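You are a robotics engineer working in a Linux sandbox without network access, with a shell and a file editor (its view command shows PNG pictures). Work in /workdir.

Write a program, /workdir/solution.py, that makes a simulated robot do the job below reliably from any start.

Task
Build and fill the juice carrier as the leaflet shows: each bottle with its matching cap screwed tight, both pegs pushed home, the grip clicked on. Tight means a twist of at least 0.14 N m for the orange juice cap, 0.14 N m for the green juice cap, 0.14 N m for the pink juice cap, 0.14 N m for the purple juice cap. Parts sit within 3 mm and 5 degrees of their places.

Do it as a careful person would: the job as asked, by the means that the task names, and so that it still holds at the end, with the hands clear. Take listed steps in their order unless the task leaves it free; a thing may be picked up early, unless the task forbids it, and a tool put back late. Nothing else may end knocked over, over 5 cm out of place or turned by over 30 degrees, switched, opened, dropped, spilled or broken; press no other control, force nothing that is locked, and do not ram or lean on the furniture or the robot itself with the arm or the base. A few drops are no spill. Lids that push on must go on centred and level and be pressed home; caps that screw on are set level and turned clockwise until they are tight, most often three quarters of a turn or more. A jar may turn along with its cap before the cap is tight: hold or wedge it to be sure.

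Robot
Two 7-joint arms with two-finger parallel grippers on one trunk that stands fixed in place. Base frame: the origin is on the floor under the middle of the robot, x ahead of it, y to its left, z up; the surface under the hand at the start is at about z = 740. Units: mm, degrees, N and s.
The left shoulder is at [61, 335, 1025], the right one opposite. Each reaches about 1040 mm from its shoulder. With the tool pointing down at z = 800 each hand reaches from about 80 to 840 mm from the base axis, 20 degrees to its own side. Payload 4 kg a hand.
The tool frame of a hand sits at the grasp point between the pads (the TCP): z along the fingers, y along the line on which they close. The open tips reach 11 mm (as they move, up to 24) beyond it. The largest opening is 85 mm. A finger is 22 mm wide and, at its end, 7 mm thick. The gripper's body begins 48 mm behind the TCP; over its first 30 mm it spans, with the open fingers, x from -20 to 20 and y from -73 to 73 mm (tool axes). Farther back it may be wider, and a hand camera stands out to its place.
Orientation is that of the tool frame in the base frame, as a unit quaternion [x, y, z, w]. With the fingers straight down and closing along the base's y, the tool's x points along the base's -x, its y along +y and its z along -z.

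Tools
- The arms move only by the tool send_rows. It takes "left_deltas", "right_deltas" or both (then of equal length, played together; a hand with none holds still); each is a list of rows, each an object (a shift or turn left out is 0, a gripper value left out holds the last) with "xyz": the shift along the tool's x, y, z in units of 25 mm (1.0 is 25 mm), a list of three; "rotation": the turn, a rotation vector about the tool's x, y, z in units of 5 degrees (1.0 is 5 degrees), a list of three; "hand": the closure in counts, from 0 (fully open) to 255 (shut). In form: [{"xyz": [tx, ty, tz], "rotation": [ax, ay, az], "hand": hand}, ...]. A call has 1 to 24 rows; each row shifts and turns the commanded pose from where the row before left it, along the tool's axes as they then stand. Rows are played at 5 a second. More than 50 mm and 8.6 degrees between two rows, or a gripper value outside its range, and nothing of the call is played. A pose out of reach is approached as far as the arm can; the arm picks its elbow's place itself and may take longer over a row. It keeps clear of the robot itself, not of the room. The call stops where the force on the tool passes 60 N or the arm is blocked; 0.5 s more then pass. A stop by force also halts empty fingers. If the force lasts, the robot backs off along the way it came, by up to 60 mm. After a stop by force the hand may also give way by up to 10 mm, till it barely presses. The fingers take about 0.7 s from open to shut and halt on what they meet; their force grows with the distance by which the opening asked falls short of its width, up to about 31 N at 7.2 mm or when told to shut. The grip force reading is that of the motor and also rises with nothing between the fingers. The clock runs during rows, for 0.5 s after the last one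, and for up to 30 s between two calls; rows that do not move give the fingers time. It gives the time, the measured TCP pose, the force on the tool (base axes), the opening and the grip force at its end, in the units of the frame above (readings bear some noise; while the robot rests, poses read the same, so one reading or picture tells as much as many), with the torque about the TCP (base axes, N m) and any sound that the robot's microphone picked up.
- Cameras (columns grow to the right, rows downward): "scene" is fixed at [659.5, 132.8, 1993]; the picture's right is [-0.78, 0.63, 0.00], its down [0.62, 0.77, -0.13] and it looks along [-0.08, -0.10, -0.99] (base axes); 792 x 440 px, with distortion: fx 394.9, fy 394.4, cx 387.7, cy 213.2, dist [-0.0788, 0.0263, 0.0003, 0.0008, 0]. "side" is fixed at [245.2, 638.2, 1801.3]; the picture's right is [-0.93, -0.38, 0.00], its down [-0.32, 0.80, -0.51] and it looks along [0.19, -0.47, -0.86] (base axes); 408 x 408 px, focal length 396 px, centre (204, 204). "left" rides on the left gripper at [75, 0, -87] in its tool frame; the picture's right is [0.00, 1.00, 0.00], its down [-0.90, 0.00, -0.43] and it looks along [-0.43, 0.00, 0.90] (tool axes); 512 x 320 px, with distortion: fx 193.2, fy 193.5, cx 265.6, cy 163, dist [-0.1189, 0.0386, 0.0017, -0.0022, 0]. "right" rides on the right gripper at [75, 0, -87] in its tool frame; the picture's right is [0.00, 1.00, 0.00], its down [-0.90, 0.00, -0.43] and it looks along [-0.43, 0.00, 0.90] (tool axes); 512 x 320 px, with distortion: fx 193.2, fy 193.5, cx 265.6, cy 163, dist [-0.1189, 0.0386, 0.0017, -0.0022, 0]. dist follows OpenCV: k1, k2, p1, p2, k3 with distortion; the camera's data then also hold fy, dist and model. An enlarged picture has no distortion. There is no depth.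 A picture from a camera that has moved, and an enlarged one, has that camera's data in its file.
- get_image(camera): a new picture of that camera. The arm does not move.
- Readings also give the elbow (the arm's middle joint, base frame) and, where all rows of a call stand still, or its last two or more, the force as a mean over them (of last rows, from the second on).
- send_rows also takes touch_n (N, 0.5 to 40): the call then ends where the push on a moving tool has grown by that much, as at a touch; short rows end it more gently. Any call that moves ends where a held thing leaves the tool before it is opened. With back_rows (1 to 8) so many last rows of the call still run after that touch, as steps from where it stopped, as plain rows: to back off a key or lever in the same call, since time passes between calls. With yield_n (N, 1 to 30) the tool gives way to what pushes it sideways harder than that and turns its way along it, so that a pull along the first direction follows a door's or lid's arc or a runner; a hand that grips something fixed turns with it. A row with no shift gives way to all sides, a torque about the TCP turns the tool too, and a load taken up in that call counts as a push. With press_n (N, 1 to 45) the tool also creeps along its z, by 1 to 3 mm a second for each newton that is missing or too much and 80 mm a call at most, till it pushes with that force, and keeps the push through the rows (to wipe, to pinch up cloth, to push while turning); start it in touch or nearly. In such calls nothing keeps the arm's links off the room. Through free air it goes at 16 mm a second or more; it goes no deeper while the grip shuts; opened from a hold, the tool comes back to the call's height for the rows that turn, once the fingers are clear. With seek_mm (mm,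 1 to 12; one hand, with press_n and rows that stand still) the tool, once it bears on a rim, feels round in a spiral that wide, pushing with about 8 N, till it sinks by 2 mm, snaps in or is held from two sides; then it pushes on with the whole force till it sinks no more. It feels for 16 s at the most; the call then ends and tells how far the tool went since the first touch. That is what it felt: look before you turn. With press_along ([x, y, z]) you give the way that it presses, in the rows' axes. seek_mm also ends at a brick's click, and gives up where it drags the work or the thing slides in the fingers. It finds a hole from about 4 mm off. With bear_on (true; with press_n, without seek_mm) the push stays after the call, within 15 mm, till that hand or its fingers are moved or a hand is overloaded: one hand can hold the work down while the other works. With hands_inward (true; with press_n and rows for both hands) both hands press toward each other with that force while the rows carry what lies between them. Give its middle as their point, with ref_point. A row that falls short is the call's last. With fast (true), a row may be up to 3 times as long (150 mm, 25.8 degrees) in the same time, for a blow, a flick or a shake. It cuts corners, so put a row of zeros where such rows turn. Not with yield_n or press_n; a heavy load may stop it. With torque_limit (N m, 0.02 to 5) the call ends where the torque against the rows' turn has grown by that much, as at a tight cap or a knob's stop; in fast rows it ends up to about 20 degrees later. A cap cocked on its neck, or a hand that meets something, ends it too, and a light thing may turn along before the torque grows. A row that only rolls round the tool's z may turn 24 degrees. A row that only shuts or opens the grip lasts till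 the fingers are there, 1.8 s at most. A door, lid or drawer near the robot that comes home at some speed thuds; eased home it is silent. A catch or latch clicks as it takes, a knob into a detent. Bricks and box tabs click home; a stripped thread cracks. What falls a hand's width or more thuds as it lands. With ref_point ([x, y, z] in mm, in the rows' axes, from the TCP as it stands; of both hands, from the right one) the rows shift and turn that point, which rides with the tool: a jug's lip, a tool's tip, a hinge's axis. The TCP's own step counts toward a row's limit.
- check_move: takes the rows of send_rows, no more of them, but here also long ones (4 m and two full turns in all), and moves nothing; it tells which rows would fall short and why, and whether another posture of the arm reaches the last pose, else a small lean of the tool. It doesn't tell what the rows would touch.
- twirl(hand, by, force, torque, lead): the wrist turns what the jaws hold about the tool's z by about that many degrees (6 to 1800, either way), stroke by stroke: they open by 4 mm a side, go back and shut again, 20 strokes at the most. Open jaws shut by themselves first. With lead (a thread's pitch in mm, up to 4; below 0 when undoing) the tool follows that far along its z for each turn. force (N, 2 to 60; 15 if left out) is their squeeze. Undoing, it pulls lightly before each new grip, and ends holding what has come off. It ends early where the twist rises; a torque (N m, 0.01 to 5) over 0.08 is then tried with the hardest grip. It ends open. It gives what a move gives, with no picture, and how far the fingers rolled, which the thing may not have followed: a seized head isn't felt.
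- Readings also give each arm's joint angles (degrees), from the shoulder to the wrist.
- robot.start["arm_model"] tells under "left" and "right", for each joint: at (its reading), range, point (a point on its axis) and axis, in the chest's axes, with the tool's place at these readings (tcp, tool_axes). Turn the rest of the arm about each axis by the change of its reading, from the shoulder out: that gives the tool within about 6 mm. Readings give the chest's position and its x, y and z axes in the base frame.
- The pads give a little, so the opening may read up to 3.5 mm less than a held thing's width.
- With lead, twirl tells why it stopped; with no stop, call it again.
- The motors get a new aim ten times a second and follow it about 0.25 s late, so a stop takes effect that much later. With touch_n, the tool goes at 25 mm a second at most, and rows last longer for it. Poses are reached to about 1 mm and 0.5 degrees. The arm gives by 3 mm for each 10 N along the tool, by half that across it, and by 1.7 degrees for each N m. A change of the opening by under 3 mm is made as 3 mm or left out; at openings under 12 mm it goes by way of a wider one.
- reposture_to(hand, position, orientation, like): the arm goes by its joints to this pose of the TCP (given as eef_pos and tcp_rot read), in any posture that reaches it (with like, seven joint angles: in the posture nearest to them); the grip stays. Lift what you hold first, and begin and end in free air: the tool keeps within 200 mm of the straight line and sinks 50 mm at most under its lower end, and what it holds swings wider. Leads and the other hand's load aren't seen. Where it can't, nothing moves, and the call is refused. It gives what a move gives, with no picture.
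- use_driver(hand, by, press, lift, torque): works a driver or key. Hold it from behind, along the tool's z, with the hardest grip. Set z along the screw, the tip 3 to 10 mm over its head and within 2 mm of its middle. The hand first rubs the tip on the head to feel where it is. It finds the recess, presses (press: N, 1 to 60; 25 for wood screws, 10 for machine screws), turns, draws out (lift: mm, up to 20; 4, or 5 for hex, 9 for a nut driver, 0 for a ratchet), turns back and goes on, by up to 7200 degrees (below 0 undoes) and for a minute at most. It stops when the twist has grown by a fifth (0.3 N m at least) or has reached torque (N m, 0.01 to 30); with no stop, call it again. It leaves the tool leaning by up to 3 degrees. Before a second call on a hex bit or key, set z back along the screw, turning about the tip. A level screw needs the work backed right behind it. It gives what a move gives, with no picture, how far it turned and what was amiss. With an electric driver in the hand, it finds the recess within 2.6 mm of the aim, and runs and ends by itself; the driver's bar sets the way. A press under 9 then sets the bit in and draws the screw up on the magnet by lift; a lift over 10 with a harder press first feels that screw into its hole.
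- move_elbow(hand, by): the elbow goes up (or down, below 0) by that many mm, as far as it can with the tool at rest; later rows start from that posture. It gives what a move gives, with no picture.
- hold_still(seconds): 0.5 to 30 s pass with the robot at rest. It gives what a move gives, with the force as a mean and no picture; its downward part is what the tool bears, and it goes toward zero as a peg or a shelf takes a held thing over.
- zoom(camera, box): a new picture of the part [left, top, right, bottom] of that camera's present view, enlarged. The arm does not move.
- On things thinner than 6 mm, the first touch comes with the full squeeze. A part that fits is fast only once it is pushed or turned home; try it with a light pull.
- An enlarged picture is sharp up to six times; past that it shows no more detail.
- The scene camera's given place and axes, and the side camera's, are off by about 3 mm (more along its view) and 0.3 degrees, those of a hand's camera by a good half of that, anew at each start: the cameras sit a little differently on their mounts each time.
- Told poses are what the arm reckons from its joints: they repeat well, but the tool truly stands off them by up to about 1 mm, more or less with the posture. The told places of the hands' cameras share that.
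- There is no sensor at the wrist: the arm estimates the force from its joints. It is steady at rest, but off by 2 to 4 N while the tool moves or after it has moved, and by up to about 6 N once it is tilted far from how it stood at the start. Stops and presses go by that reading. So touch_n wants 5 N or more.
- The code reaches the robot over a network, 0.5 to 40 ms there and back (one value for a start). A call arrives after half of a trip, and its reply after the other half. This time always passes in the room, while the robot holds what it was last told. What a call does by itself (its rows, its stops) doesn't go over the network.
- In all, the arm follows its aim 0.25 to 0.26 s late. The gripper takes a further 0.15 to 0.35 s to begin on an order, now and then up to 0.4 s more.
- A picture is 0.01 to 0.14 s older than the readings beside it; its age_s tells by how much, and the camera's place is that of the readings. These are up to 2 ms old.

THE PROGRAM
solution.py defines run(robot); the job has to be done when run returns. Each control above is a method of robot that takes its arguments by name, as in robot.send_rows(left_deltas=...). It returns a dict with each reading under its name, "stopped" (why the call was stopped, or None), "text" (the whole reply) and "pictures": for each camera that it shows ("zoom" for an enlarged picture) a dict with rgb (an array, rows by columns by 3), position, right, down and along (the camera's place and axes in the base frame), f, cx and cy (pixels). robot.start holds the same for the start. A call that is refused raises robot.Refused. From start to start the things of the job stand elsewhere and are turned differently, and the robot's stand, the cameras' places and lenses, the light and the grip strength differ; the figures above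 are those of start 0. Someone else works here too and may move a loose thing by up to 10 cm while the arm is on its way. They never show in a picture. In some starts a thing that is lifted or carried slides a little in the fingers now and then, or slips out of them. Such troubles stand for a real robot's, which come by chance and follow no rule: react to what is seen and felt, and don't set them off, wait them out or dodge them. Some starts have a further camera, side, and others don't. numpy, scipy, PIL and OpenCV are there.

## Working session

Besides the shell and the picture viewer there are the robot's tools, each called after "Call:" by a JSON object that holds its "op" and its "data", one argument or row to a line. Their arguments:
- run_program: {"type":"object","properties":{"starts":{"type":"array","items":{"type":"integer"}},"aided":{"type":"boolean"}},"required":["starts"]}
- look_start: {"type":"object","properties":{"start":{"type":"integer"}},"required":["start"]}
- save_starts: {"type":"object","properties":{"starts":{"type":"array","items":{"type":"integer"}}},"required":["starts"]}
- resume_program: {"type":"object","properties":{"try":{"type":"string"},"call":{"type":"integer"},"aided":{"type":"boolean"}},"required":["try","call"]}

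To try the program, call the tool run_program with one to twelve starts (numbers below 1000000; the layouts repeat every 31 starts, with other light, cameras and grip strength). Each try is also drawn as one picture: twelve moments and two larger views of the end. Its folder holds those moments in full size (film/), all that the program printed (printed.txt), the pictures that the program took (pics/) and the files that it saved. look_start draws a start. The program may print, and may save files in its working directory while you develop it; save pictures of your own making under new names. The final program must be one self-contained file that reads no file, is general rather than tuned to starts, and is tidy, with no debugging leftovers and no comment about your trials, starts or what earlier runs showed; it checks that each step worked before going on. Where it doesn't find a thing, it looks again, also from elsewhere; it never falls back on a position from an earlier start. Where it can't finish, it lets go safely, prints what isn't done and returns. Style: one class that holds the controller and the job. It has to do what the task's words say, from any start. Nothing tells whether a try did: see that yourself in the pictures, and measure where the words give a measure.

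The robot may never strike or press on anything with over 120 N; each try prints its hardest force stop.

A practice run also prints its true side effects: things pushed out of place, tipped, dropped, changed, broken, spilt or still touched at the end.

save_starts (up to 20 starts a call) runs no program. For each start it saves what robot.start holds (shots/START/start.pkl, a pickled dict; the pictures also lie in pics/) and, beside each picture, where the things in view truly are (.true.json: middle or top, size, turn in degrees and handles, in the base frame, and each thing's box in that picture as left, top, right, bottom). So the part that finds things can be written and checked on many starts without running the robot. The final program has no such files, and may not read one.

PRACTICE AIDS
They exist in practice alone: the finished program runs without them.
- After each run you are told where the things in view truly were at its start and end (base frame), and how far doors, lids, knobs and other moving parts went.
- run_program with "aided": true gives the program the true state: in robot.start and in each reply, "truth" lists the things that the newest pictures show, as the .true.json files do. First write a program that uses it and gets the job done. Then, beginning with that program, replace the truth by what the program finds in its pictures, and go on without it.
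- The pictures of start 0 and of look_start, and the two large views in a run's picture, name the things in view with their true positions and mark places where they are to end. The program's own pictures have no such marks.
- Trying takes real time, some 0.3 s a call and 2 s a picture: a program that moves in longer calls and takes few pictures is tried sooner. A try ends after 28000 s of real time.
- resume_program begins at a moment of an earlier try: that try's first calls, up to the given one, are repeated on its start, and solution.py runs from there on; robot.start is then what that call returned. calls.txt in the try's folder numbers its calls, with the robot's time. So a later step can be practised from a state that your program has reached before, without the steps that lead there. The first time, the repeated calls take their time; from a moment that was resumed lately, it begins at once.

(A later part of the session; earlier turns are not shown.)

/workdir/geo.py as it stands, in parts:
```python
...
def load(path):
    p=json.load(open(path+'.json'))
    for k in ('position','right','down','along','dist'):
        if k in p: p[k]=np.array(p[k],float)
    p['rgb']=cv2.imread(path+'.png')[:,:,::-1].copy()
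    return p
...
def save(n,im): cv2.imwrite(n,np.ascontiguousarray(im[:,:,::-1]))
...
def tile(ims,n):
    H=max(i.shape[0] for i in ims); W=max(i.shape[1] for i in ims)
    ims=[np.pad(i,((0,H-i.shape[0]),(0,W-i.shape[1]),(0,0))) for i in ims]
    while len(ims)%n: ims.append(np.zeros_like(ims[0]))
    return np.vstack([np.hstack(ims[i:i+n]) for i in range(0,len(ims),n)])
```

View /workdir/runs/029_start3/top.png

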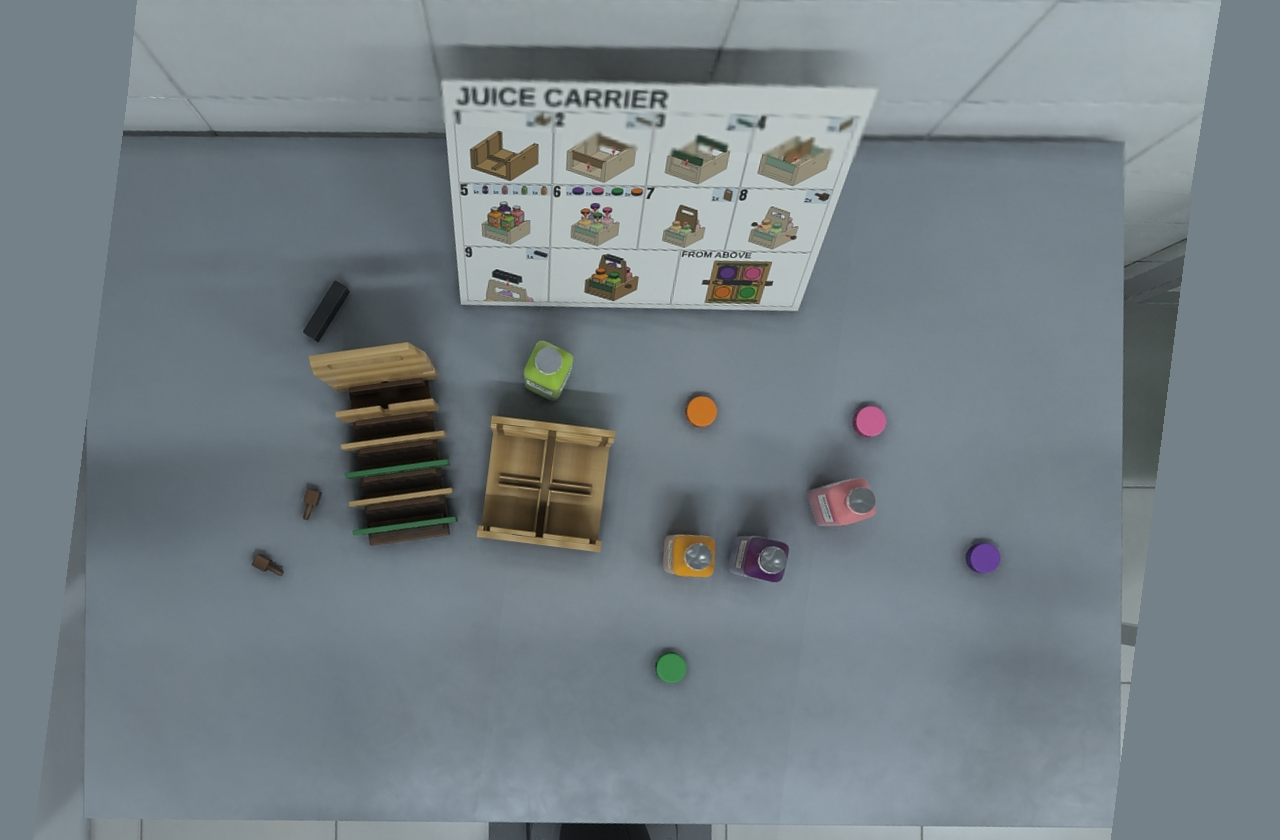

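View /workdir/runs/029_start7/top.png

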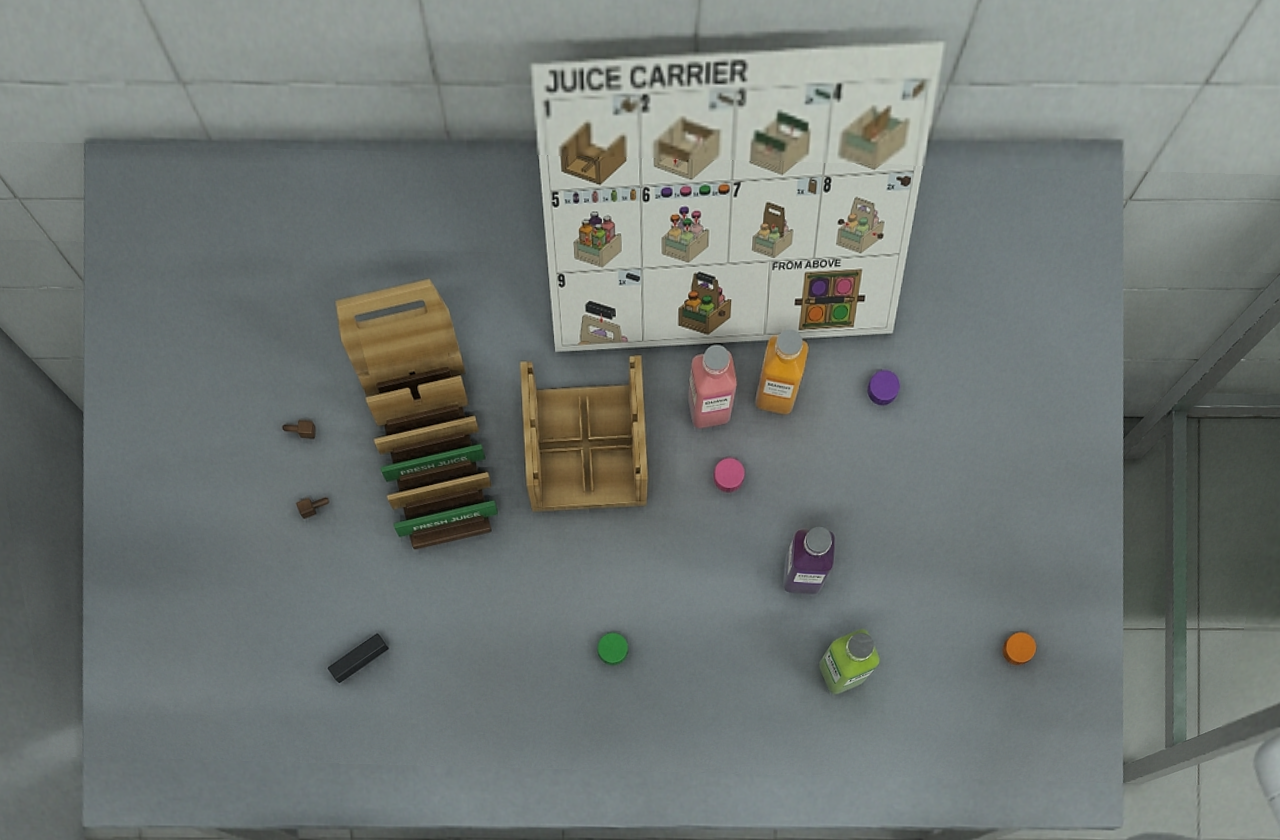

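```bash
cd /workdir; cat runs/029_start3/printed.txt; cat runs/029_start3/calls.txt | head -30; ls runs/029_start3 runs/029_start3/pics; cat dv.py sheet.py; python3 -c "
import pickle
d=pickle.load(open('runs/029_start3/top.pkl','rb'))
for t in d['truth']: print(t)
"
```

```text
   reposture left [ 0. 17.  0. 78.  0. 85. 15.] [0.2, 17.4, 1.3, 77.4, -0.5, 85.2, 16.1] None []
9 [-43.8, 22.1, 28.2, 89.6, -10.8, 70.8, 25.9] [-42.5, 22.5, 30.8, 89.8, -11.9, 71.2, 26.9] [171.7, 446.0, 1413.1]
1 1.2 s send_rows
2 10.5 s reposture_to
3 14.2 s send_rows
4 19.5 s send_rows
5 21.2 s send_rows
6 21.2 s get_image
7 21.2 s zoom
8 21.2 s zoom
9 21.3 s zoom
10 22.1 s get_image
runs/029_start3:
calls.txt
film
film.png
pics
printed.txt
solution.py
top.pkl
top.png

runs/029_start3/pics:
000_left.json
000_left.png
000_right.json
000_right.png
000_scene.json
000_scene.png
000_side.json
000_side.png
008_scene.json
008_scene.png
009_zoom.json
009_zoom.png
010_zoom.json
010_zoom.png
011_zoom.json
011_zoom.png
012_scene.json
012_scene.png
import solution as S, pickle, glob, cv2, geo
from solution import *
def loadf(d,k):
    r=pickle.load(open(f'{d}/f{k:03d}.pkl','rb')); v=r['view']
    v['tones']=as_view(v)['tones']; return r
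def overlay(view,model,pose,others=(),scale=1.5):
    im=cv2.resize(view['rgb'],None,fx=scale,fy=scale,interpolation=cv2.INTER_CUBIC).copy()
    p,a=visible_edges(view,model,pose,others)
    for q in project(view,p): cv2.circle(im,tuple(int(round(t*16)) for t in (q+0.5)*scale-0.5),14,(0,255,255),-1,cv2.LINE_AA,4)
    return im
def quality(model,pose,views,others=(),sig=1.0):
    q=[]
    for v in views:
        p,a=visible_edges(v,model,pose,others)
        if len(p)<3: continue
        uv,n,st=edge_profiles(v,p,a,6); off,w=nearest_peaks(st,np.zeros(len(p)),1.5)
        q.append(w*np.exp(-0.5*(off/sig)**2))
    return np.concatenate(q).mean()
def tune(build,params,pose,views,others=(),steps=(1.0,0.5,0.25),spread=(1,1,.3,.05,.05,1)):
    S.hull_skin=lambda h,s: h.points
    for st in steps:
        pose=fit(build(**params),pose,views,spread,others=others)['pose']
        best=quality(build(**params),pose,views,others,1+2*st)
        for k in params:
            for d in (st,-st):
                while True:
                    t={**params,k:params[k]+d}; q=quality(build(**t),pose,views,others,1+2*st)
                    if q>best+1e-5: best,params=q,t
                    else: break
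        print(round(best,3),{k:round(v,2) for k,v in params.items()},place_of(pose).round(1),round(yaw_of(pose),1))
    return params,pose
import sys,glob,cv2,numpy as np,geo
d=sys.argv[1]; ims=[]
for k in sys.argv[2:]:
    f=glob.glob(f'{d}/f{int(k):03d}_*.jpg')[0]; im=cv2.imread(f)[:,:,::-1]
    im=cv2.resize(im,(768,int(768*im.shape[0]/im.shape[1])),interpolation=cv2.INTER_AREA).copy(); cv2.putText(im,f.split('/')[-1],(5,20),0,0.6,(255,0,255),2); ims.append(im)
geo.save('tmp/a.png',geo.tile(ims,2))
{'name': 'carrier base', 'centre': [641.0, 122.0, 779.0], 'size': [143.0, 146.0, 78.0], 'yaw': 173.0, 'tilt': 0, 'foot_top_z': [740.0, 818.0]}
{'name': 'plain slat', 'centre': [626.0, 298.0, 767.0], 'size': [126.0, 6.0, 30.0], 'yaw': -82.0, 'tilt': 0, 'foot_top_z': [752.0, 782.0]}
{'name': 'green slat', 'centre': [591.0, 293.0, 767.0], 'size': [126.0, 6.0, 30.0], 'yaw': -82.0, 'tilt': 0, 'foot_top_z': [752.0, 782.0]}
{'name': 'plain slat', 'centre': [695.0, 308.0, 767.0], 'size': [126.0, 6.0, 30.0], 'yaw': -82.0, 'tilt': 0, 'foot_top_z': [752.0, 782.0]}
{'name': 'green slat', 'centre': [660.0, 303.0, 767.0], 'size': [126.0, 6.0, 30.0], 'yaw': -82.0, 'tilt': 0, 'foot_top_z': [752.0, 782.0]}
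{'name': 'cross divider', 'centre': [730.0, 313.0, 782.0], 'size': [116.0, 6.0, 60.0], 'yaw': -82.0, 'tilt': 0, 'foot_top_z': [752.0, 812.0]}
{'name': 'handle board', 'centre': [769.0, 319.0, 844.0], 'size': [126.0, 8.0, 185.0], 'yaw': -82.0, 'tilt': 0, 'foot_top_z': [752.0, 937.0]}
{'name': 'locking peg', 'centre': [539.0, 465.0, 748.0], 'size': [38.0, 16.0, 16.0], 'yaw': 62.0, 'tilt': 0, 'foot_top_z': [740.0, 756.0]}
{'name': 'locking peg', 'centre': [616.0, 415.0, 748.0], 'size': [38.0, 16.0, 16.0], 'yaw': -18.0, 'tilt': 0, 'foot_top_z': [740.0, 756.0]}
{'name': 'mango juice bottle', 'centre': [558.0, -50.0, 799.0], 'size': [48.0, 48.0, 118.0], 'yaw': 87.0, 'tilt': 0, 'foot_top_z': [740.0, 858.0]}
{'name': 'lime juice bottle', 'centre': [778.0, 121.0, 799.0], 'size': [48.0, 48.0, 118.0], 'yaw': -115.0, 'tilt': 0, 'foot_top_z': [740.0, 858.0]}
{'name': 'guava juice bottle', 'centre': [623.0, -233.0, 799.0], 'size': [48.0, 48.0, 118.0], 'yaw': -162.0, 'tilt': 0, 'foot_top_z': [740.0, 858.0]}
{'name': 'grape juice bottle', 'centre': [555.0, -134.0, 799.0], 'size': [48.0, 48.0, 118.0], 'yaw': 77.0, 'tilt': 0, 'foot_top_z': [740.0, 858.0]}
{'name': 'orange juice cap', 'centre': [736.0, -71.0, 747.0], 'size': [37.0, 37.0, 14.0], 'yaw': -88.0, 'tilt': 0, 'foot_top_z': [740.0, 754.0]}
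{'name': 'green juice cap', 'centre': [418.0, -35.0, 747.0], 'size': [37.0, 37.0, 14.0], 'yaw': 57.0, 'tilt': 0, 'foot_top_z': [740.0, 754.0]}
{'name': 'pink juice cap', 'centre': [725.0, -280.0, 747.0], 'size': [37.0, 37.0, 14.0], 'yaw': -73.0, 'tilt': 0, 'foot_top_z': [740.0, 754.0]}
```

Call:
{"op": "run_program", "data": {
  "starts": [1,2,4,5,6,8,9,10,11,12],
  "aided": true
}}

```text
start 1: the program ran to its end; ended at 16 s after 12 calls; force stops 0; side effects: none; picture: runs/030_start1/film.png
truly, at the start (base frame, mm): carrier base middle [597.0, 28.0, 779.0], turned 74.0 degrees; plain slat middle [644.0, 234.0, 767.0], turned -89.0 degrees; green slat middle [609.0, 234.0, 767.0], turned -89.0 degrees; plain slat middle [714.0, 235.0, 767.0], turned -89.0 degrees; green slat middle [679.0, 234.0, 767.0], turned -89.0 degrees; cross divider middle [749.0, 235.0, 782.0], turned -89.0 degrees; handle board middle [789.0, 235.0, 844.0], turned -89.0 degrees; locking peg middle [419.0, 110.0, 748.0], turned -38.0 degrees; locking peg middle [637.0, 333.0, 748.0], turned 8.0 degrees; mango juice bottle middle [723.0, -161.0, 799.0], turned -4.0 degrees; lime juice bottle middle [616.0, -385.0, 799.0], turned -167.0 degrees; guava juice bottle middle [545.0, -147.0, 799.0], turned -101.0 degrees; grape juice bottle middle [762.0, -29.0, 799.0], turned 178.0 degrees; orange juice cap middle [642.0, -294.0, 747.0], turned -58.0 degrees; green juice cap middle [804.0, -162.0, 747.0], turned 47.0 degrees; pink juice cap middle [636.0, -207.0, 747.0], turned 29.0 degrees
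truly, at the end (base frame, mm): carrier base middle [597.0, 28.0, 779.0], turned 74.0 degrees; plain slat middle [644.0, 234.0, 767.0], turned -89.0 degrees; green slat middle [609.0, 234.0, 767.0], turned -89.0 degrees; plain slat middle [714.0, 235.0, 767.0], turned -89.0 degrees; green slat middle [679.0, 234.0, 767.0], turned -89.0 degrees; cross divider middle [749.0, 235.0, 782.0], turned -89.0 degrees; handle board middle [789.0, 235.0, 844.0], turned -89.0 degrees; locking peg middle [419.0, 110.0, 748.0], turned -38.0 degrees; locking peg middle [637.0, 333.0, 748.0], turned 8.0 degrees; mango juice bottle middle [723.0, -161.0, 799.0], turned -4.0 degrees; lime juice bottle middle [616.0, -385.0, 799.0], turned -167.0 degrees; guava juice bottle middle [545.0, -147.0, 799.0], turned -101.0 degrees; grape juice bottle middle [762.0, -29.0, 799.0], turned 178.0 degrees; orange juice cap middle [642.0, -294.0, 747.0], turned -58.0 degrees; green juice cap middle [804.0, -162.0, 747.0], turned 47.0 degrees; pink juice cap middle [636.0, -207.0, 747.0], turned 29.0 degrees
11 [-71.8, 21.5, -11.6, 88.9, 4.5, 69.9, 10.8] [-50.4, 21.3, 19.1, 89.3, -7.3, 70.6, 22.4] [102.9, 476.8, 1417.1]

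start 2: the program ran to its end; ended at 15 s after 10 calls; force stops 0; side effects: none; picture: runs/030_start2/film.png
truly, at the start (base frame, mm): carrier base middle [709.0, 112.0, 779.0], turned -81.0 degrees; plain slat middle [560.0, 326.0, 767.0], turned -83.0 degrees; green slat middle [526.0, 322.0, 767.0], turned -83.0 degrees; plain slat middle [630.0, 334.0, 767.0], turned -83.0 degrees; green slat middle [595.0, 330.0, 767.0], turned -83.0 degrees; cross divider middle [665.0, 338.0, 782.0], turned -83.0 degrees; handle board middle [704.0, 342.0, 844.0], turned -83.0 degrees; locking peg middle [567.0, 226.0, 748.0], turned -170.0 degrees; locking peg middle [777.0, 474.0, 748.0], turned 18.0 degrees; mango juice bottle middle [704.0, -121.0, 799.0], turned 63.0 degrees; lime juice bottle middle [571.0, 70.0, 799.0], turned 169.0 degrees; guava juice bottle middle [636.0, -19.0, 799.0], turned 112.0 degrees; grape juice bottle middle [678.0, -371.0, 799.0], turned 155.0 degrees; orange juice cap middle [663.0, -219.0, 747.0], turned 41.0 degrees; green juice cap middle [587.0, -372.0, 747.0], turned -125.0 degrees; pink juice cap middle [392.0, -131.0, 747.0], turned -127.0 degrees
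truly, at the end (base frame, mm): carrier base middle [709.0, 112.0, 779.0], turned -81.0 degrees; plain slat middle [560.0, 326.0, 767.0], turned -83.0 degrees; green slat middle [526.0, 322.0, 767.0], turned -83.0 degrees; plain slat middle [630.0, 334.0, 767.0], turned -83.0 degrees; green slat middle [595.0, 330.0, 767.0], turned -83.0 degrees; cross divider middle [665.0, 338.0, 782.0], turned -83.0 degrees; handle board middle [704.0, 342.0, 844.0], turned -83.0 degrees; locking peg middle [567.0, 226.0, 748.0], turned -170.0 degrees; locking peg middle [777.0, 474.0, 748.0], turned 18.0 degrees; mango juice bottle middle [704.0, -121.0, 799.0], turned 63.0 degrees; lime juice bottle middle [571.0, 70.0, 799.0], turned 169.0 degrees; guava juice bottle middle [636.0, -19.0, 799.0], turned 112.0 degrees; grape juice bottle middle [678.0, -371.0, 799.0], turned 155.0 degrees; orange juice cap middle [663.0, -219.0, 747.0], turned 41.0 degrees; green juice cap middle [587.0, -372.0, 747.0], turned -125.0 degrees; pink juice cap middle [392.0, -131.0, 747.0], turned -127.0 degrees
9 [-43.1, 22.4, 29.7, 89.7, -11.7, 71.1, 26.8] [-70.6, 21.8, -9.8, 88.5, 3.6, 70.2, 11.9] [175.1, 446.1, 1412.9]

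start 4: the program ran to its end; ended at 16 s after 12 calls; force stops 0; side effects: none; picture: runs/030_start4/film.png
truly, at the start (base frame, mm): carrier base middle [621.0, 45.0, 779.0], turned -133.0 degrees; plain slat middle [512.0, 263.0, 767.0], turned -96.0 degrees; green slat middle [478.0, 267.0, 767.0], turned -96.0 degrees; plain slat middle [582.0, 256.0, 767.0], turned -96.0 degrees; green slat middle [547.0, 260.0, 767.0], turned -96.0 degrees; cross divider middle [617.0, 253.0, 782.0], turned -96.0 degrees; handle board middle [657.0, 248.0, 844.0], turned -96.0 degrees; locking peg middle [812.0, 329.0, 748.0], turned -2.0 degrees; locking peg middle [527.0, 434.0, 748.0], turned 2.0 degrees; mango juice bottle middle [591.0, -102.0, 799.0], turned -87.0 degrees; lime juice bottle middle [387.0, -142.0, 799.0], turned 122.0 degrees; guava juice bottle middle [783.0, 76.0, 799.0], turned 172.0 degrees; grape juice bottle middle [589.0, -396.0, 799.0], turned 117.0 degrees; orange juice cap middle [762.0, -395.0, 747.0], turned -52.0 degrees; green juice cap middle [663.0, -169.0, 747.0], turned 28.0 degrees; pink juice cap middle [555.0, -212.0, 747.0], turned 103.0 degrees
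truly, at the end (base frame, mm): carrier base middle [621.0, 45.0, 779.0], turned -133.0 degrees; plain slat middle [512.0, 263.0, 767.0], turned -96.0 degrees; green slat middle [478.0, 267.0, 767.0], turned -96.0 degrees; plain slat middle [582.0, 256.0, 767.0], turned -96.0 degrees; green slat middle [547.0, 260.0, 767.0], turned -96.0 degrees; cross divider middle [617.0, 253.0, 782.0], turned -96.0 degrees; handle board middle [657.0, 248.0, 844.0], turned -96.0 degrees; locking peg middle [812.0, 329.0, 748.0], turned -2.0 degrees; locking peg middle [527.0, 434.0, 748.0], turned 2.0 degrees; mango juice bottle middle [591.0, -102.0, 799.0], turned -87.0 degrees; lime juice bottle middle [387.0, -142.0, 799.0], turned 122.0 degrees; guava juice bottle middle [783.0, 76.0, 799.0], turned 172.0 degrees; grape juice bottle middle [589.0, -396.0, 799.0], turned 117.0 degrees; orange juice cap middle [762.0, -395.0, 747.0], turned -52.0 degrees; green juice cap middle [663.0, -169.0, 747.0], turned 28.0 degrees; pink juice cap middle [555.0, -212.0, 747.0], turned 103.0 degrees
11 [-42.1, 22.5, 31.1, 89.5, -12.0, 71.5, 26.9] [-61.9, 21.2, 2.7, 89.0, -1.2, 69.9, 16.3] [178.2, 445.0, 1412.0]

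start 5: the program ran to its end; ended at 16 s after 12 calls; force stops 0; side effects: none; picture: runs/030_start5/film.png
truly, at the start (base frame, mm): carrier base middle [501.0, -41.0, 779.0], turned 159.0 degrees; plain slat middle [474.0, 150.0, 767.0], turned -79.0 degrees; green slat middle [440.0, 143.0, 767.0], turned -79.0 degrees; plain slat middle [543.0, 164.0, 767.0], turned -79.0 degrees; green slat middle [508.0, 157.0, 767.0], turned -79.0 degrees; cross divider middle [577.0, 170.0, 782.0], turned -79.0 degrees; handle board middle [616.0, 178.0, 844.0], turned -79.0 degrees; locking peg middle [950.0, 104.0, 748.0], turned 117.0 degrees; locking peg middle [467.0, 387.0, 748.0], turned -143.0 degrees; mango juice bottle middle [747.0, 16.0, 799.0], turned -136.0 degrees; lime juice bottle middle [703.0, -139.0, 799.0], turned -31.0 degrees; guava juice bottle middle [430.0, -208.0, 799.0], turned -136.0 degrees; grape juice bottle middle [572.0, -205.0, 799.0], turned -117.0 degrees; orange juice cap middle [646.0, -244.0, 747.0], turned -27.0 degrees; green juice cap middle [438.0, -340.0, 747.0], turned -110.0 degrees; pink juice cap middle [661.0, -469.0, 747.0], turned 122.0 degrees
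truly, at the end (base frame, mm): carrier base middle [501.0, -41.0, 779.0], turned 159.0 degrees; plain slat middle [474.0, 150.0, 767.0], turned -79.0 degrees; green slat middle [440.0, 143.0, 767.0], turned -79.0 degrees; plain slat middle [543.0, 164.0, 767.0], turned -79.0 degrees; green slat middle [508.0, 157.0, 767.0], turned -79.0 degrees; cross divider middle [577.0, 170.0, 782.0], turned -79.0 degrees; handle board middle [616.0, 178.0, 844.0], turned -79.0 degrees; locking peg middle [950.0, 104.0, 748.0], turned 117.0 degrees; locking peg middle [467.0, 387.0, 748.0], turned -143.0 degrees; mango juice bottle middle [747.0, 16.0, 799.0], turned -136.0 degrees; lime juice bottle middle [703.0, -139.0, 799.0], turned -31.0 degrees; guava juice bottle middle [430.0, -208.0, 799.0], turned -136.0 degrees; grape juice bottle middle [572.0, -205.0, 799.0], turned -117.0 degrees; orange juice cap middle [646.0, -244.0, 747.0], turned -27.0 degrees; green juice cap middle [438.0, -340.0, 747.0], turned -110.0 degrees; pink juice cap middle [661.0, -469.0, 747.0], turned 122.0 degrees
11 [-57.0, 21.3, 9.4, 89.0, -3.8, 70.1, 19.0] [-75.0, 22.3, -16.2, 88.5, 6.3, 70.2, 9.6] [139.1, 462.0, 1416.9]

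start 6: the program ran to its end; ended at 16 s after 12 calls; force stops 0; side effects: none; picture: runs/030_start6/film.png
truly, at the start (base frame, mm): carrier base middle [518.0, -21.0, 779.0], turned -121.0 degrees; plain slat middle [588.0, 221.0, 767.0], turned -120.0 degrees; green slat middle [557.0, 239.0, 767.0], turned -120.0 degrees; plain slat middle [648.0, 186.0, 767.0], turned -120.0 degrees; green slat middle [618.0, 204.0, 767.0], turned -120.0 degrees; cross divider middle [679.0, 169.0, 782.0], turned -120.0 degrees; handle board middle [713.0, 149.0, 844.0], turned -120.0 degrees; locking peg middle [865.0, 305.0, 748.0], turned -74.0 degrees; locking peg middle [758.0, 391.0, 748.0], turned -158.0 degrees; mango juice bottle middle [709.0, 10.0, 799.0], turned 35.0 degrees; lime juice bottle middle [699.0, -143.0, 799.0], turned 48.0 degrees; guava juice bottle middle [427.0, -188.0, 799.0], turned -56.0 degrees; grape juice bottle middle [571.0, -362.0, 799.0], turned -7.0 degrees; orange juice cap middle [783.0, -334.0, 747.0], turned 58.0 degrees; green juice cap middle [821.0, -409.0, 747.0], turned -172.0 degrees; pink juice cap middle [762.0, -265.0, 747.0], turned 173.0 degrees
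truly, at the end (base frame, mm): carrier base middle [518.0, -21.0, 779.0], turned -121.0 degrees; plain slat middle [588.0, 221.0, 767.0], turned -120.0 degrees; green slat middle [557.0, 239.0, 767.0], turned -120.0 degrees; plain slat middle [648.0, 186.0, 767.0], turned -120.0 degrees; green slat middle [618.0, 204.0, 767.0], turned -120.0 degrees; cross divider middle [679.0, 169.0, 782.0], turned -120.0 degrees; handle board middle [713.0, 149.0, 844.0], turned -120.0 degrees; locking peg middle [865.0, 305.0, 748.0], turned -74.0 degrees; locking peg middle [758.0, 391.0, 748.0], turned -158.0 degrees; mango juice bottle middle [709.0, 10.0, 799.0], turned 35.0 degrees; lime juice bottle middle [699.0, -143.0, 799.0], turned 48.0 degrees; guava juice bottle middle [427.0, -188.0, 799.0], turned -56.0 degrees; grape juice bottle middle [571.0, -362.0, 799.0], turned -7.0 degrees; orange juice cap middle [783.0, -334.0, 747.0], turned 58.0 degrees; green juice cap middle [821.0, -409.0, 747.0], turned -172.0 degrees; pink juice cap middle [762.0, -265.0, 747.0], turned 173.0 degrees
11 [-45.0, 21.9, 26.7, 89.7, -10.2, 70.8, 25.2] [-68.4, 21.6, -6.7, 88.5, 2.6, 70.2, 13.0] [168.9, 447.1, 1414.0]

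start 8: the program ran to its end; ended at 16 s after 12 calls; force stops 0; side effects: none; picture: runs/030_start8/film.png
truly, at the start (base frame, mm): carrier base middle [509.0, -55.0, 779.0], turned 8.0 degrees; plain slat middle [592.0, 173.0, 767.0], turned -83.0 degrees; green slat middle [557.0, 169.0, 767.0], turned -83.0 degrees; plain slat middle [661.0, 183.0, 767.0], turned -83.0 degrees; green slat middle [626.0, 178.0, 767.0], turned -83.0 degrees; cross divider middle [696.0, 187.0, 782.0], turned -83.0 degrees; handle board middle [735.0, 192.0, 844.0], turned -83.0 degrees; locking peg middle [586.0, 338.0, 748.0], turned -10.0 degrees; locking peg middle [672.0, 299.0, 748.0], turned 112.0 degrees; mango juice bottle middle [647.0, -37.0, 799.0], turned -155.0 degrees; lime juice bottle middle [477.0, -401.0, 799.0], turned -109.0 degrees; guava juice bottle middle [729.0, -478.0, 799.0], turned 46.0 degrees; grape juice bottle middle [683.0, -300.0, 799.0], turned -74.0 degrees; orange juice cap middle [684.0, -367.0, 747.0], turned 98.0 degrees; green juice cap middle [474.0, -227.0, 747.0], turned -125.0 degrees; pink juice cap middle [448.0, -565.0, 747.0], turned -55.0 degrees
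truly, at the end (base frame, mm): carrier base middle [509.0, -55.0, 779.0], turned 8.0 degrees; plain slat middle [592.0, 173.0, 767.0], turned -83.0 degrees; green slat middle [557.0, 169.0, 767.0], turned -83.0 degrees; plain slat middle [661.0, 183.0, 767.0], turned -83.0 degrees; green slat middle [626.0, 178.0, 767.0], turned -83.0 degrees; cross divider middle [696.0, 187.0, 782.0], turned -83.0 degrees; handle board middle [735.0, 192.0, 844.0], turned -83.0 degrees; locking peg middle [586.0, 338.0, 748.0], turned -10.0 degrees; locking peg middle [672.0, 299.0, 748.0], turned 112.0 degrees; mango juice bottle middle [647.0, -37.0, 799.0], turned -155.0 degrees; lime juice bottle middle [477.0, -401.0, 799.0], turned -109.0 degrees; guava juice bottle middle [729.0, -478.0, 799.0], turned 46.0 degrees; grape juice bottle middle [683.0, -300.0, 799.0], turned -74.0 degrees; orange juice cap middle [684.0, -367.0, 747.0], turned 98.0 degrees; green juice cap middle [474.0, -227.0, 747.0], turned -125.0 degrees; pink juice cap middle [448.0, -565.0, 747.0], turned -55.0 degrees
11 [-43.6, 22.3, 29.0, 89.7, -11.3, 71.1, 26.1] [-70.8, 21.7, -10.0, 88.5, 3.7, 70.4, 11.8] [173.0, 446.1, 1413.0]

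start 9: the program ran to its end; ended at 16 s after 12 calls; force stops 0; side effects: none; picture: runs/030_start9/film.png
truly, at the start (base frame, mm): carrier base middle [604.0, 98.0, 779.0], turned -96.0 degrees; plain slat middle [621.0, 309.0, 767.0], turned -98.0 degrees; green slat middle [586.0, 314.0, 767.0], turned -98.0 degrees; plain slat middle [690.0, 299.0, 767.0], turned -98.0 degrees; green slat middle [656.0, 304.0, 767.0], turned -98.0 degrees; cross divider middle [725.0, 295.0, 782.0], turned -98.0 degrees; handle board middle [764.0, 289.0, 844.0], turned -98.0 degrees; locking peg middle [485.0, 297.0, 748.0], turned 10.0 degrees; locking peg middle [659.0, 424.0, 748.0], turned 59.0 degrees; mango juice bottle middle [388.0, 21.0, 799.0], turned 154.0 degrees; lime juice bottle middle [801.0, -320.0, 799.0], turned 176.0 degrees; guava juice bottle middle [723.0, -81.0, 799.0], turned 91.0 degrees; grape juice bottle middle [588.0, -135.0, 799.0], turned 148.0 degrees; orange juice cap middle [632.0, -37.0, 747.0], turned 62.0 degrees; green juice cap middle [659.0, -259.0, 747.0], turned -48.0 degrees; pink juice cap middle [480.0, 10.0, 747.0], turned -77.0 degrees
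truly, at the end (base frame, mm): carrier base middle [604.0, 98.0, 779.0], turned -96.0 degrees; plain slat middle [621.0, 309.0, 767.0], turned -98.0 degrees; green slat middle [586.0, 314.0, 767.0], turned -98.0 degrees; plain slat middle [690.0, 299.0, 767.0], turned -98.0 degrees; green slat middle [656.0, 304.0, 767.0], turned -98.0 degrees; cross divider middle [725.0, 295.0, 782.0], turned -98.0 degrees; handle board middle [764.0, 289.0, 844.0], turned -98.0 degrees; locking peg middle [485.0, 297.0, 748.0], turned 10.0 degrees; locking peg middle [659.0, 424.0, 748.0], turned 59.0 degrees; mango juice bottle middle [388.0, 21.0, 799.0], turned 154.0 degrees; lime juice bottle middle [801.0, -320.0, 799.0], turned 176.0 degrees; guava juice bottle middle [723.0, -81.0, 799.0], turned 91.0 degrees; grape juice bottle middle [588.0, -135.0, 799.0], turned 148.0 degrees; orange juice cap middle [632.0, -37.0, 747.0], turned 62.0 degrees; green juice cap middle [659.0, -259.0, 747.0], turned -48.0 degrees; pink juice cap middle [480.0, 10.0, 747.0], turned -77.0 degrees
11 [-77.6, 22.8, -20.4, 88.5, 8.3, 70.3, 7.8] [-29.2, 26.5, 52.2, 90.1, -21.7, 74.0, 36.4] [89.0, 487.9, 1414.0]

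start 10: the program ran to its end; ended at 16 s after 12 calls; force stops 0; side effects: none; picture: runs/030_start10/film.png
truly, at the start (base frame, mm): carrier base middle [757.0, -130.0, 779.0], turned 157.0 degrees; plain slat middle [612.0, 120.0, 767.0], turned -93.0 degrees; green slat middle [577.0, 122.0, 767.0], turned -93.0 degrees; plain slat middle [682.0, 117.0, 767.0], turned -93.0 degrees; green slat middle [647.0, 119.0, 767.0], turned -93.0 degrees; cross divider middle [717.0, 115.0, 782.0], turned -93.0 degrees; handle board middle [757.0, 113.0, 844.0], turned -93.0 degrees; locking peg middle [634.0, 219.0, 748.0], turned 162.0 degrees; locking peg middle [760.0, 395.0, 748.0], turned 131.0 degrees; mango juice bottle middle [458.0, -14.0, 799.0], turned 175.0 degrees; lime juice bottle middle [591.0, -312.0, 799.0], turned -85.0 degrees; guava juice bottle middle [603.0, -594.0, 799.0], turned 29.0 degrees; grape juice bottle middle [597.0, -205.0, 799.0], turned 133.0 degrees; orange juice cap middle [663.0, -480.0, 747.0], turned 47.0 degrees; green juice cap middle [755.0, -402.0, 747.0], turned -101.0 degrees; pink juice cap middle [687.0, -296.0, 747.0], turned 63.0 degrees
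truly, at the end (base frame, mm): carrier base middle [757.0, -130.0, 779.0], turned 157.0 degrees; plain slat middle [612.0, 120.0, 767.0], turned -93.0 degrees; green slat middle [577.0, 122.0, 767.0], turned -93.0 degrees; plain slat middle [682.0, 117.0, 767.0], turned -93.0 degrees; green slat middle [647.0, 119.0, 767.0], turned -93.0 degrees; cross divider middle [717.0, 115.0, 782.0], turned -93.0 degrees; handle board middle [757.0, 113.0, 844.0], turned -93.0 degrees; locking peg middle [634.0, 219.0, 748.0], turned 162.0 degrees; locking peg middle [760.0, 395.0, 748.0], turned 131.0 degrees; mango juice bottle middle [458.0, -14.0, 799.0], turned 175.0 degrees; lime juice bottle middle [591.0, -312.0, 799.0], turned -85.0 degrees; guava juice bottle middle [603.0, -594.0, 799.0], turned 29.0 degrees; grape juice bottle middle [597.0, -205.0, 799.0], turned 133.0 degrees; orange juice cap middle [663.0, -480.0, 747.0], turned 47.0 degrees; green juice cap middle [755.0, -402.0, 747.0], turned -101.0 degrees; pink juice cap middle [687.0, -296.0, 747.0], turned 63.0 degrees
11 [-43.0, 22.2, 29.7, 90.0, -11.7, 70.7, 26.3] [-77.8, 22.8, -20.6, 88.0, 8.3, 70.8, 7.5] [174.1, 445.0, 1413.0]

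start 11: the program ran to its end; ended at 16 s after 12 calls; force stops 0; side effects: none; picture: runs/030_start11/film.png
truly, at the start (base frame, mm): carrier base middle [697.0, 38.0, 779.0], turned -156.0 degrees; plain slat middle [671.0, 230.0, 767.0], turned -85.0 degrees; green slat middle [636.0, 227.0, 767.0], turned -85.0 degrees; plain slat middle [741.0, 236.0, 767.0], turned -85.0 degrees; green slat middle [706.0, 233.0, 767.0], turned -85.0 degrees; cross divider middle [776.0, 239.0, 782.0], turned -85.0 degrees; handle board middle [815.0, 242.0, 844.0], turned -85.0 degrees; locking peg middle [491.0, 160.0, 748.0], turned 175.0 degrees; locking peg middle [479.0, 326.0, 748.0], turned 49.0 degrees; mango juice bottle middle [554.0, 30.0, 799.0], turned -90.0 degrees; lime juice bottle middle [691.0, -400.0, 799.0], turned 67.0 degrees; guava juice bottle middle [788.0, -115.0, 799.0], turned -52.0 degrees; grape juice bottle middle [499.0, -85.0, 799.0], turned -18.0 degrees; orange juice cap middle [582.0, -150.0, 747.0], turned 60.0 degrees; green juice cap middle [577.0, -293.0, 747.0], turned 57.0 degrees; pink juice cap middle [685.0, -182.0, 747.0], turned 142.0 degrees
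truly, at the end (base frame, mm): carrier base middle [697.0, 38.0, 779.0], turned -156.0 degrees; plain slat middle [671.0, 230.0, 767.0], turned -85.0 degrees; green slat middle [636.0, 227.0, 767.0], turned -85.0 degrees; plain slat middle [741.0, 236.0, 767.0], turned -85.0 degrees; green slat middle [706.0, 233.0, 767.0], turned -85.0 degrees; cross divider middle [776.0, 239.0, 782.0], turned -85.0 degrees; handle board middle [815.0, 242.0, 844.0], turned -85.0 degrees; locking peg middle [491.0, 160.0, 748.0], turned 175.0 degrees; locking peg middle [479.0, 326.0, 748.0], turned 49.0 degrees; mango juice bottle middle [554.0, 30.0, 799.0], turned -90.0 degrees; lime juice bottle middle [691.0, -400.0, 799.0], turned 67.0 degrees; guava juice bottle middle [788.0, -115.0, 799.0], turned -52.0 degrees; grape juice bottle middle [499.0, -85.0, 799.0], turned -18.0 degrees; orange juice cap middle [582.0, -150.0, 747.0], turned 60.0 degrees; green juice cap middle [577.0, -293.0, 747.0], turned 57.0 degrees; pink juice cap middle [685.0, -182.0, 747.0], turned 142.0 degrees
11 [-49.4, 21.7, 20.3, 89.4, -7.8, 70.5, 23.0] [-50.6, 21.3, 18.9, 89.9, -7.4, 70.1, 22.3] [158.1, 452.9, 1414.9]

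start 12: the program ran to its end; ended at 15 s after 10 calls; force stops 0; side effects: none; picture: runs/030_start12/film.png
truly, at the start (base frame, mm): carrier base middle [534.0, 6.0, 779.0], turned 103.0 degrees; plain slat middle [614.0, 188.0, 767.0], turned -90.0 degrees; green slat middle [579.0, 188.0, 767.0], turned -90.0 degrees; plain slat middle [684.0, 188.0, 767.0], turned -90.0 degrees; green slat middle [649.0, 188.0, 767.0], turned -90.0 degrees; cross divider middle [719.0, 187.0, 782.0], turned -90.0 degrees; handle board middle [759.0, 187.0, 844.0], turned -90.0 degrees; locking peg middle [771.0, 295.0, 748.0], turned -125.0 degrees; locking peg middle [472.0, 145.0, 748.0], turned 134.0 degrees; mango juice bottle middle [760.0, -433.0, 799.0], turned 98.0 degrees; lime juice bottle middle [522.0, -137.0, 799.0], turned -19.0 degrees; guava juice bottle middle [619.0, -512.0, 799.0], turned 55.0 degrees; grape juice bottle middle [641.0, -142.0, 799.0], turned -167.0 degrees; orange juice cap middle [414.0, -309.0, 747.0], turned -173.0 degrees; green juice cap middle [656.0, -279.0, 747.0], turned 76.0 degrees; pink juice cap middle [576.0, -261.0, 747.0], turned 146.0 degrees
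truly, at the end (base frame, mm): carrier base middle [534.0, 6.0, 779.0], turned 103.0 degrees; plain slat middle [614.0, 188.0, 767.0], turned -90.0 degrees; green slat middle [579.0, 188.0, 767.0], turned -90.0 degrees; plain slat middle [684.0, 188.0, 767.0], turned -90.0 degrees; green slat middle [649.0, 188.0, 767.0], turned -90.0 degrees; cross divider middle [719.0, 187.0, 782.0], turned -90.0 degrees; handle board middle [759.0, 187.0, 844.0], turned -90.0 degrees; locking peg middle [771.0, 295.0, 748.0], turned -125.0 degrees; locking peg middle [472.0, 145.0, 748.0], turned 134.0 degrees; mango juice bottle middle [760.0, -433.0, 799.0], turned 98.0 degrees; lime juice bottle middle [522.0, -137.0, 799.0], turned -19.0 degrees; guava juice bottle middle [619.0, -512.0, 799.0], turned 55.0 degrees; grape juice bottle middle [641.0, -142.0, 799.0], turned -167.0 degrees; orange juice cap middle [414.0, -309.0, 747.0], turned -173.0 degrees; green juice cap middle [656.0, -279.0, 747.0], turned 76.0 degrees; pink juice cap middle [576.0, -261.0, 747.0], turned 146.0 degrees
9 [-58.1, 21.1, 7.9, 89.1, -3.0, 70.1, 18.1] [-73.1, 22.1, -13.9, 88.3, 5.7, 70.4, 10.1] [135.9, 462.2, 1417.0]
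```

```bash
cd /workdir; ls runs/030_start*/top.png; python3 -c "
import cv2,glob,numpy as np,geo
fs=sorted(glob.glob('runs/030_start*/top.png'),key=lambda f:int(f.split('start')[1].split('/')[0]))
ims=[]
for f in fs:
    im=cv2.imread(f)[:,:,::-1]; im=cv2.resize(im,(512,336),interpolation=cv2.INTER_AREA).copy(); cv2.putText(im,f.split('/')[1],(5,20),0,0.6,(255,0,255),2); ims.append(im)
geo.save('tmp/a.png',geo.tile(ims,3))
"
```

```text
runs/030_start1/top.png
runs/030_start10/top.png
runs/030_start11/top.png
runs/030_start12/top.png
runs/030_start2/top.png
runs/030_start4/top.png
runs/030_start5/top.png
runs/030_start6/top.png
runs/030_start8/top.png
runs/030_start9/top.png
```

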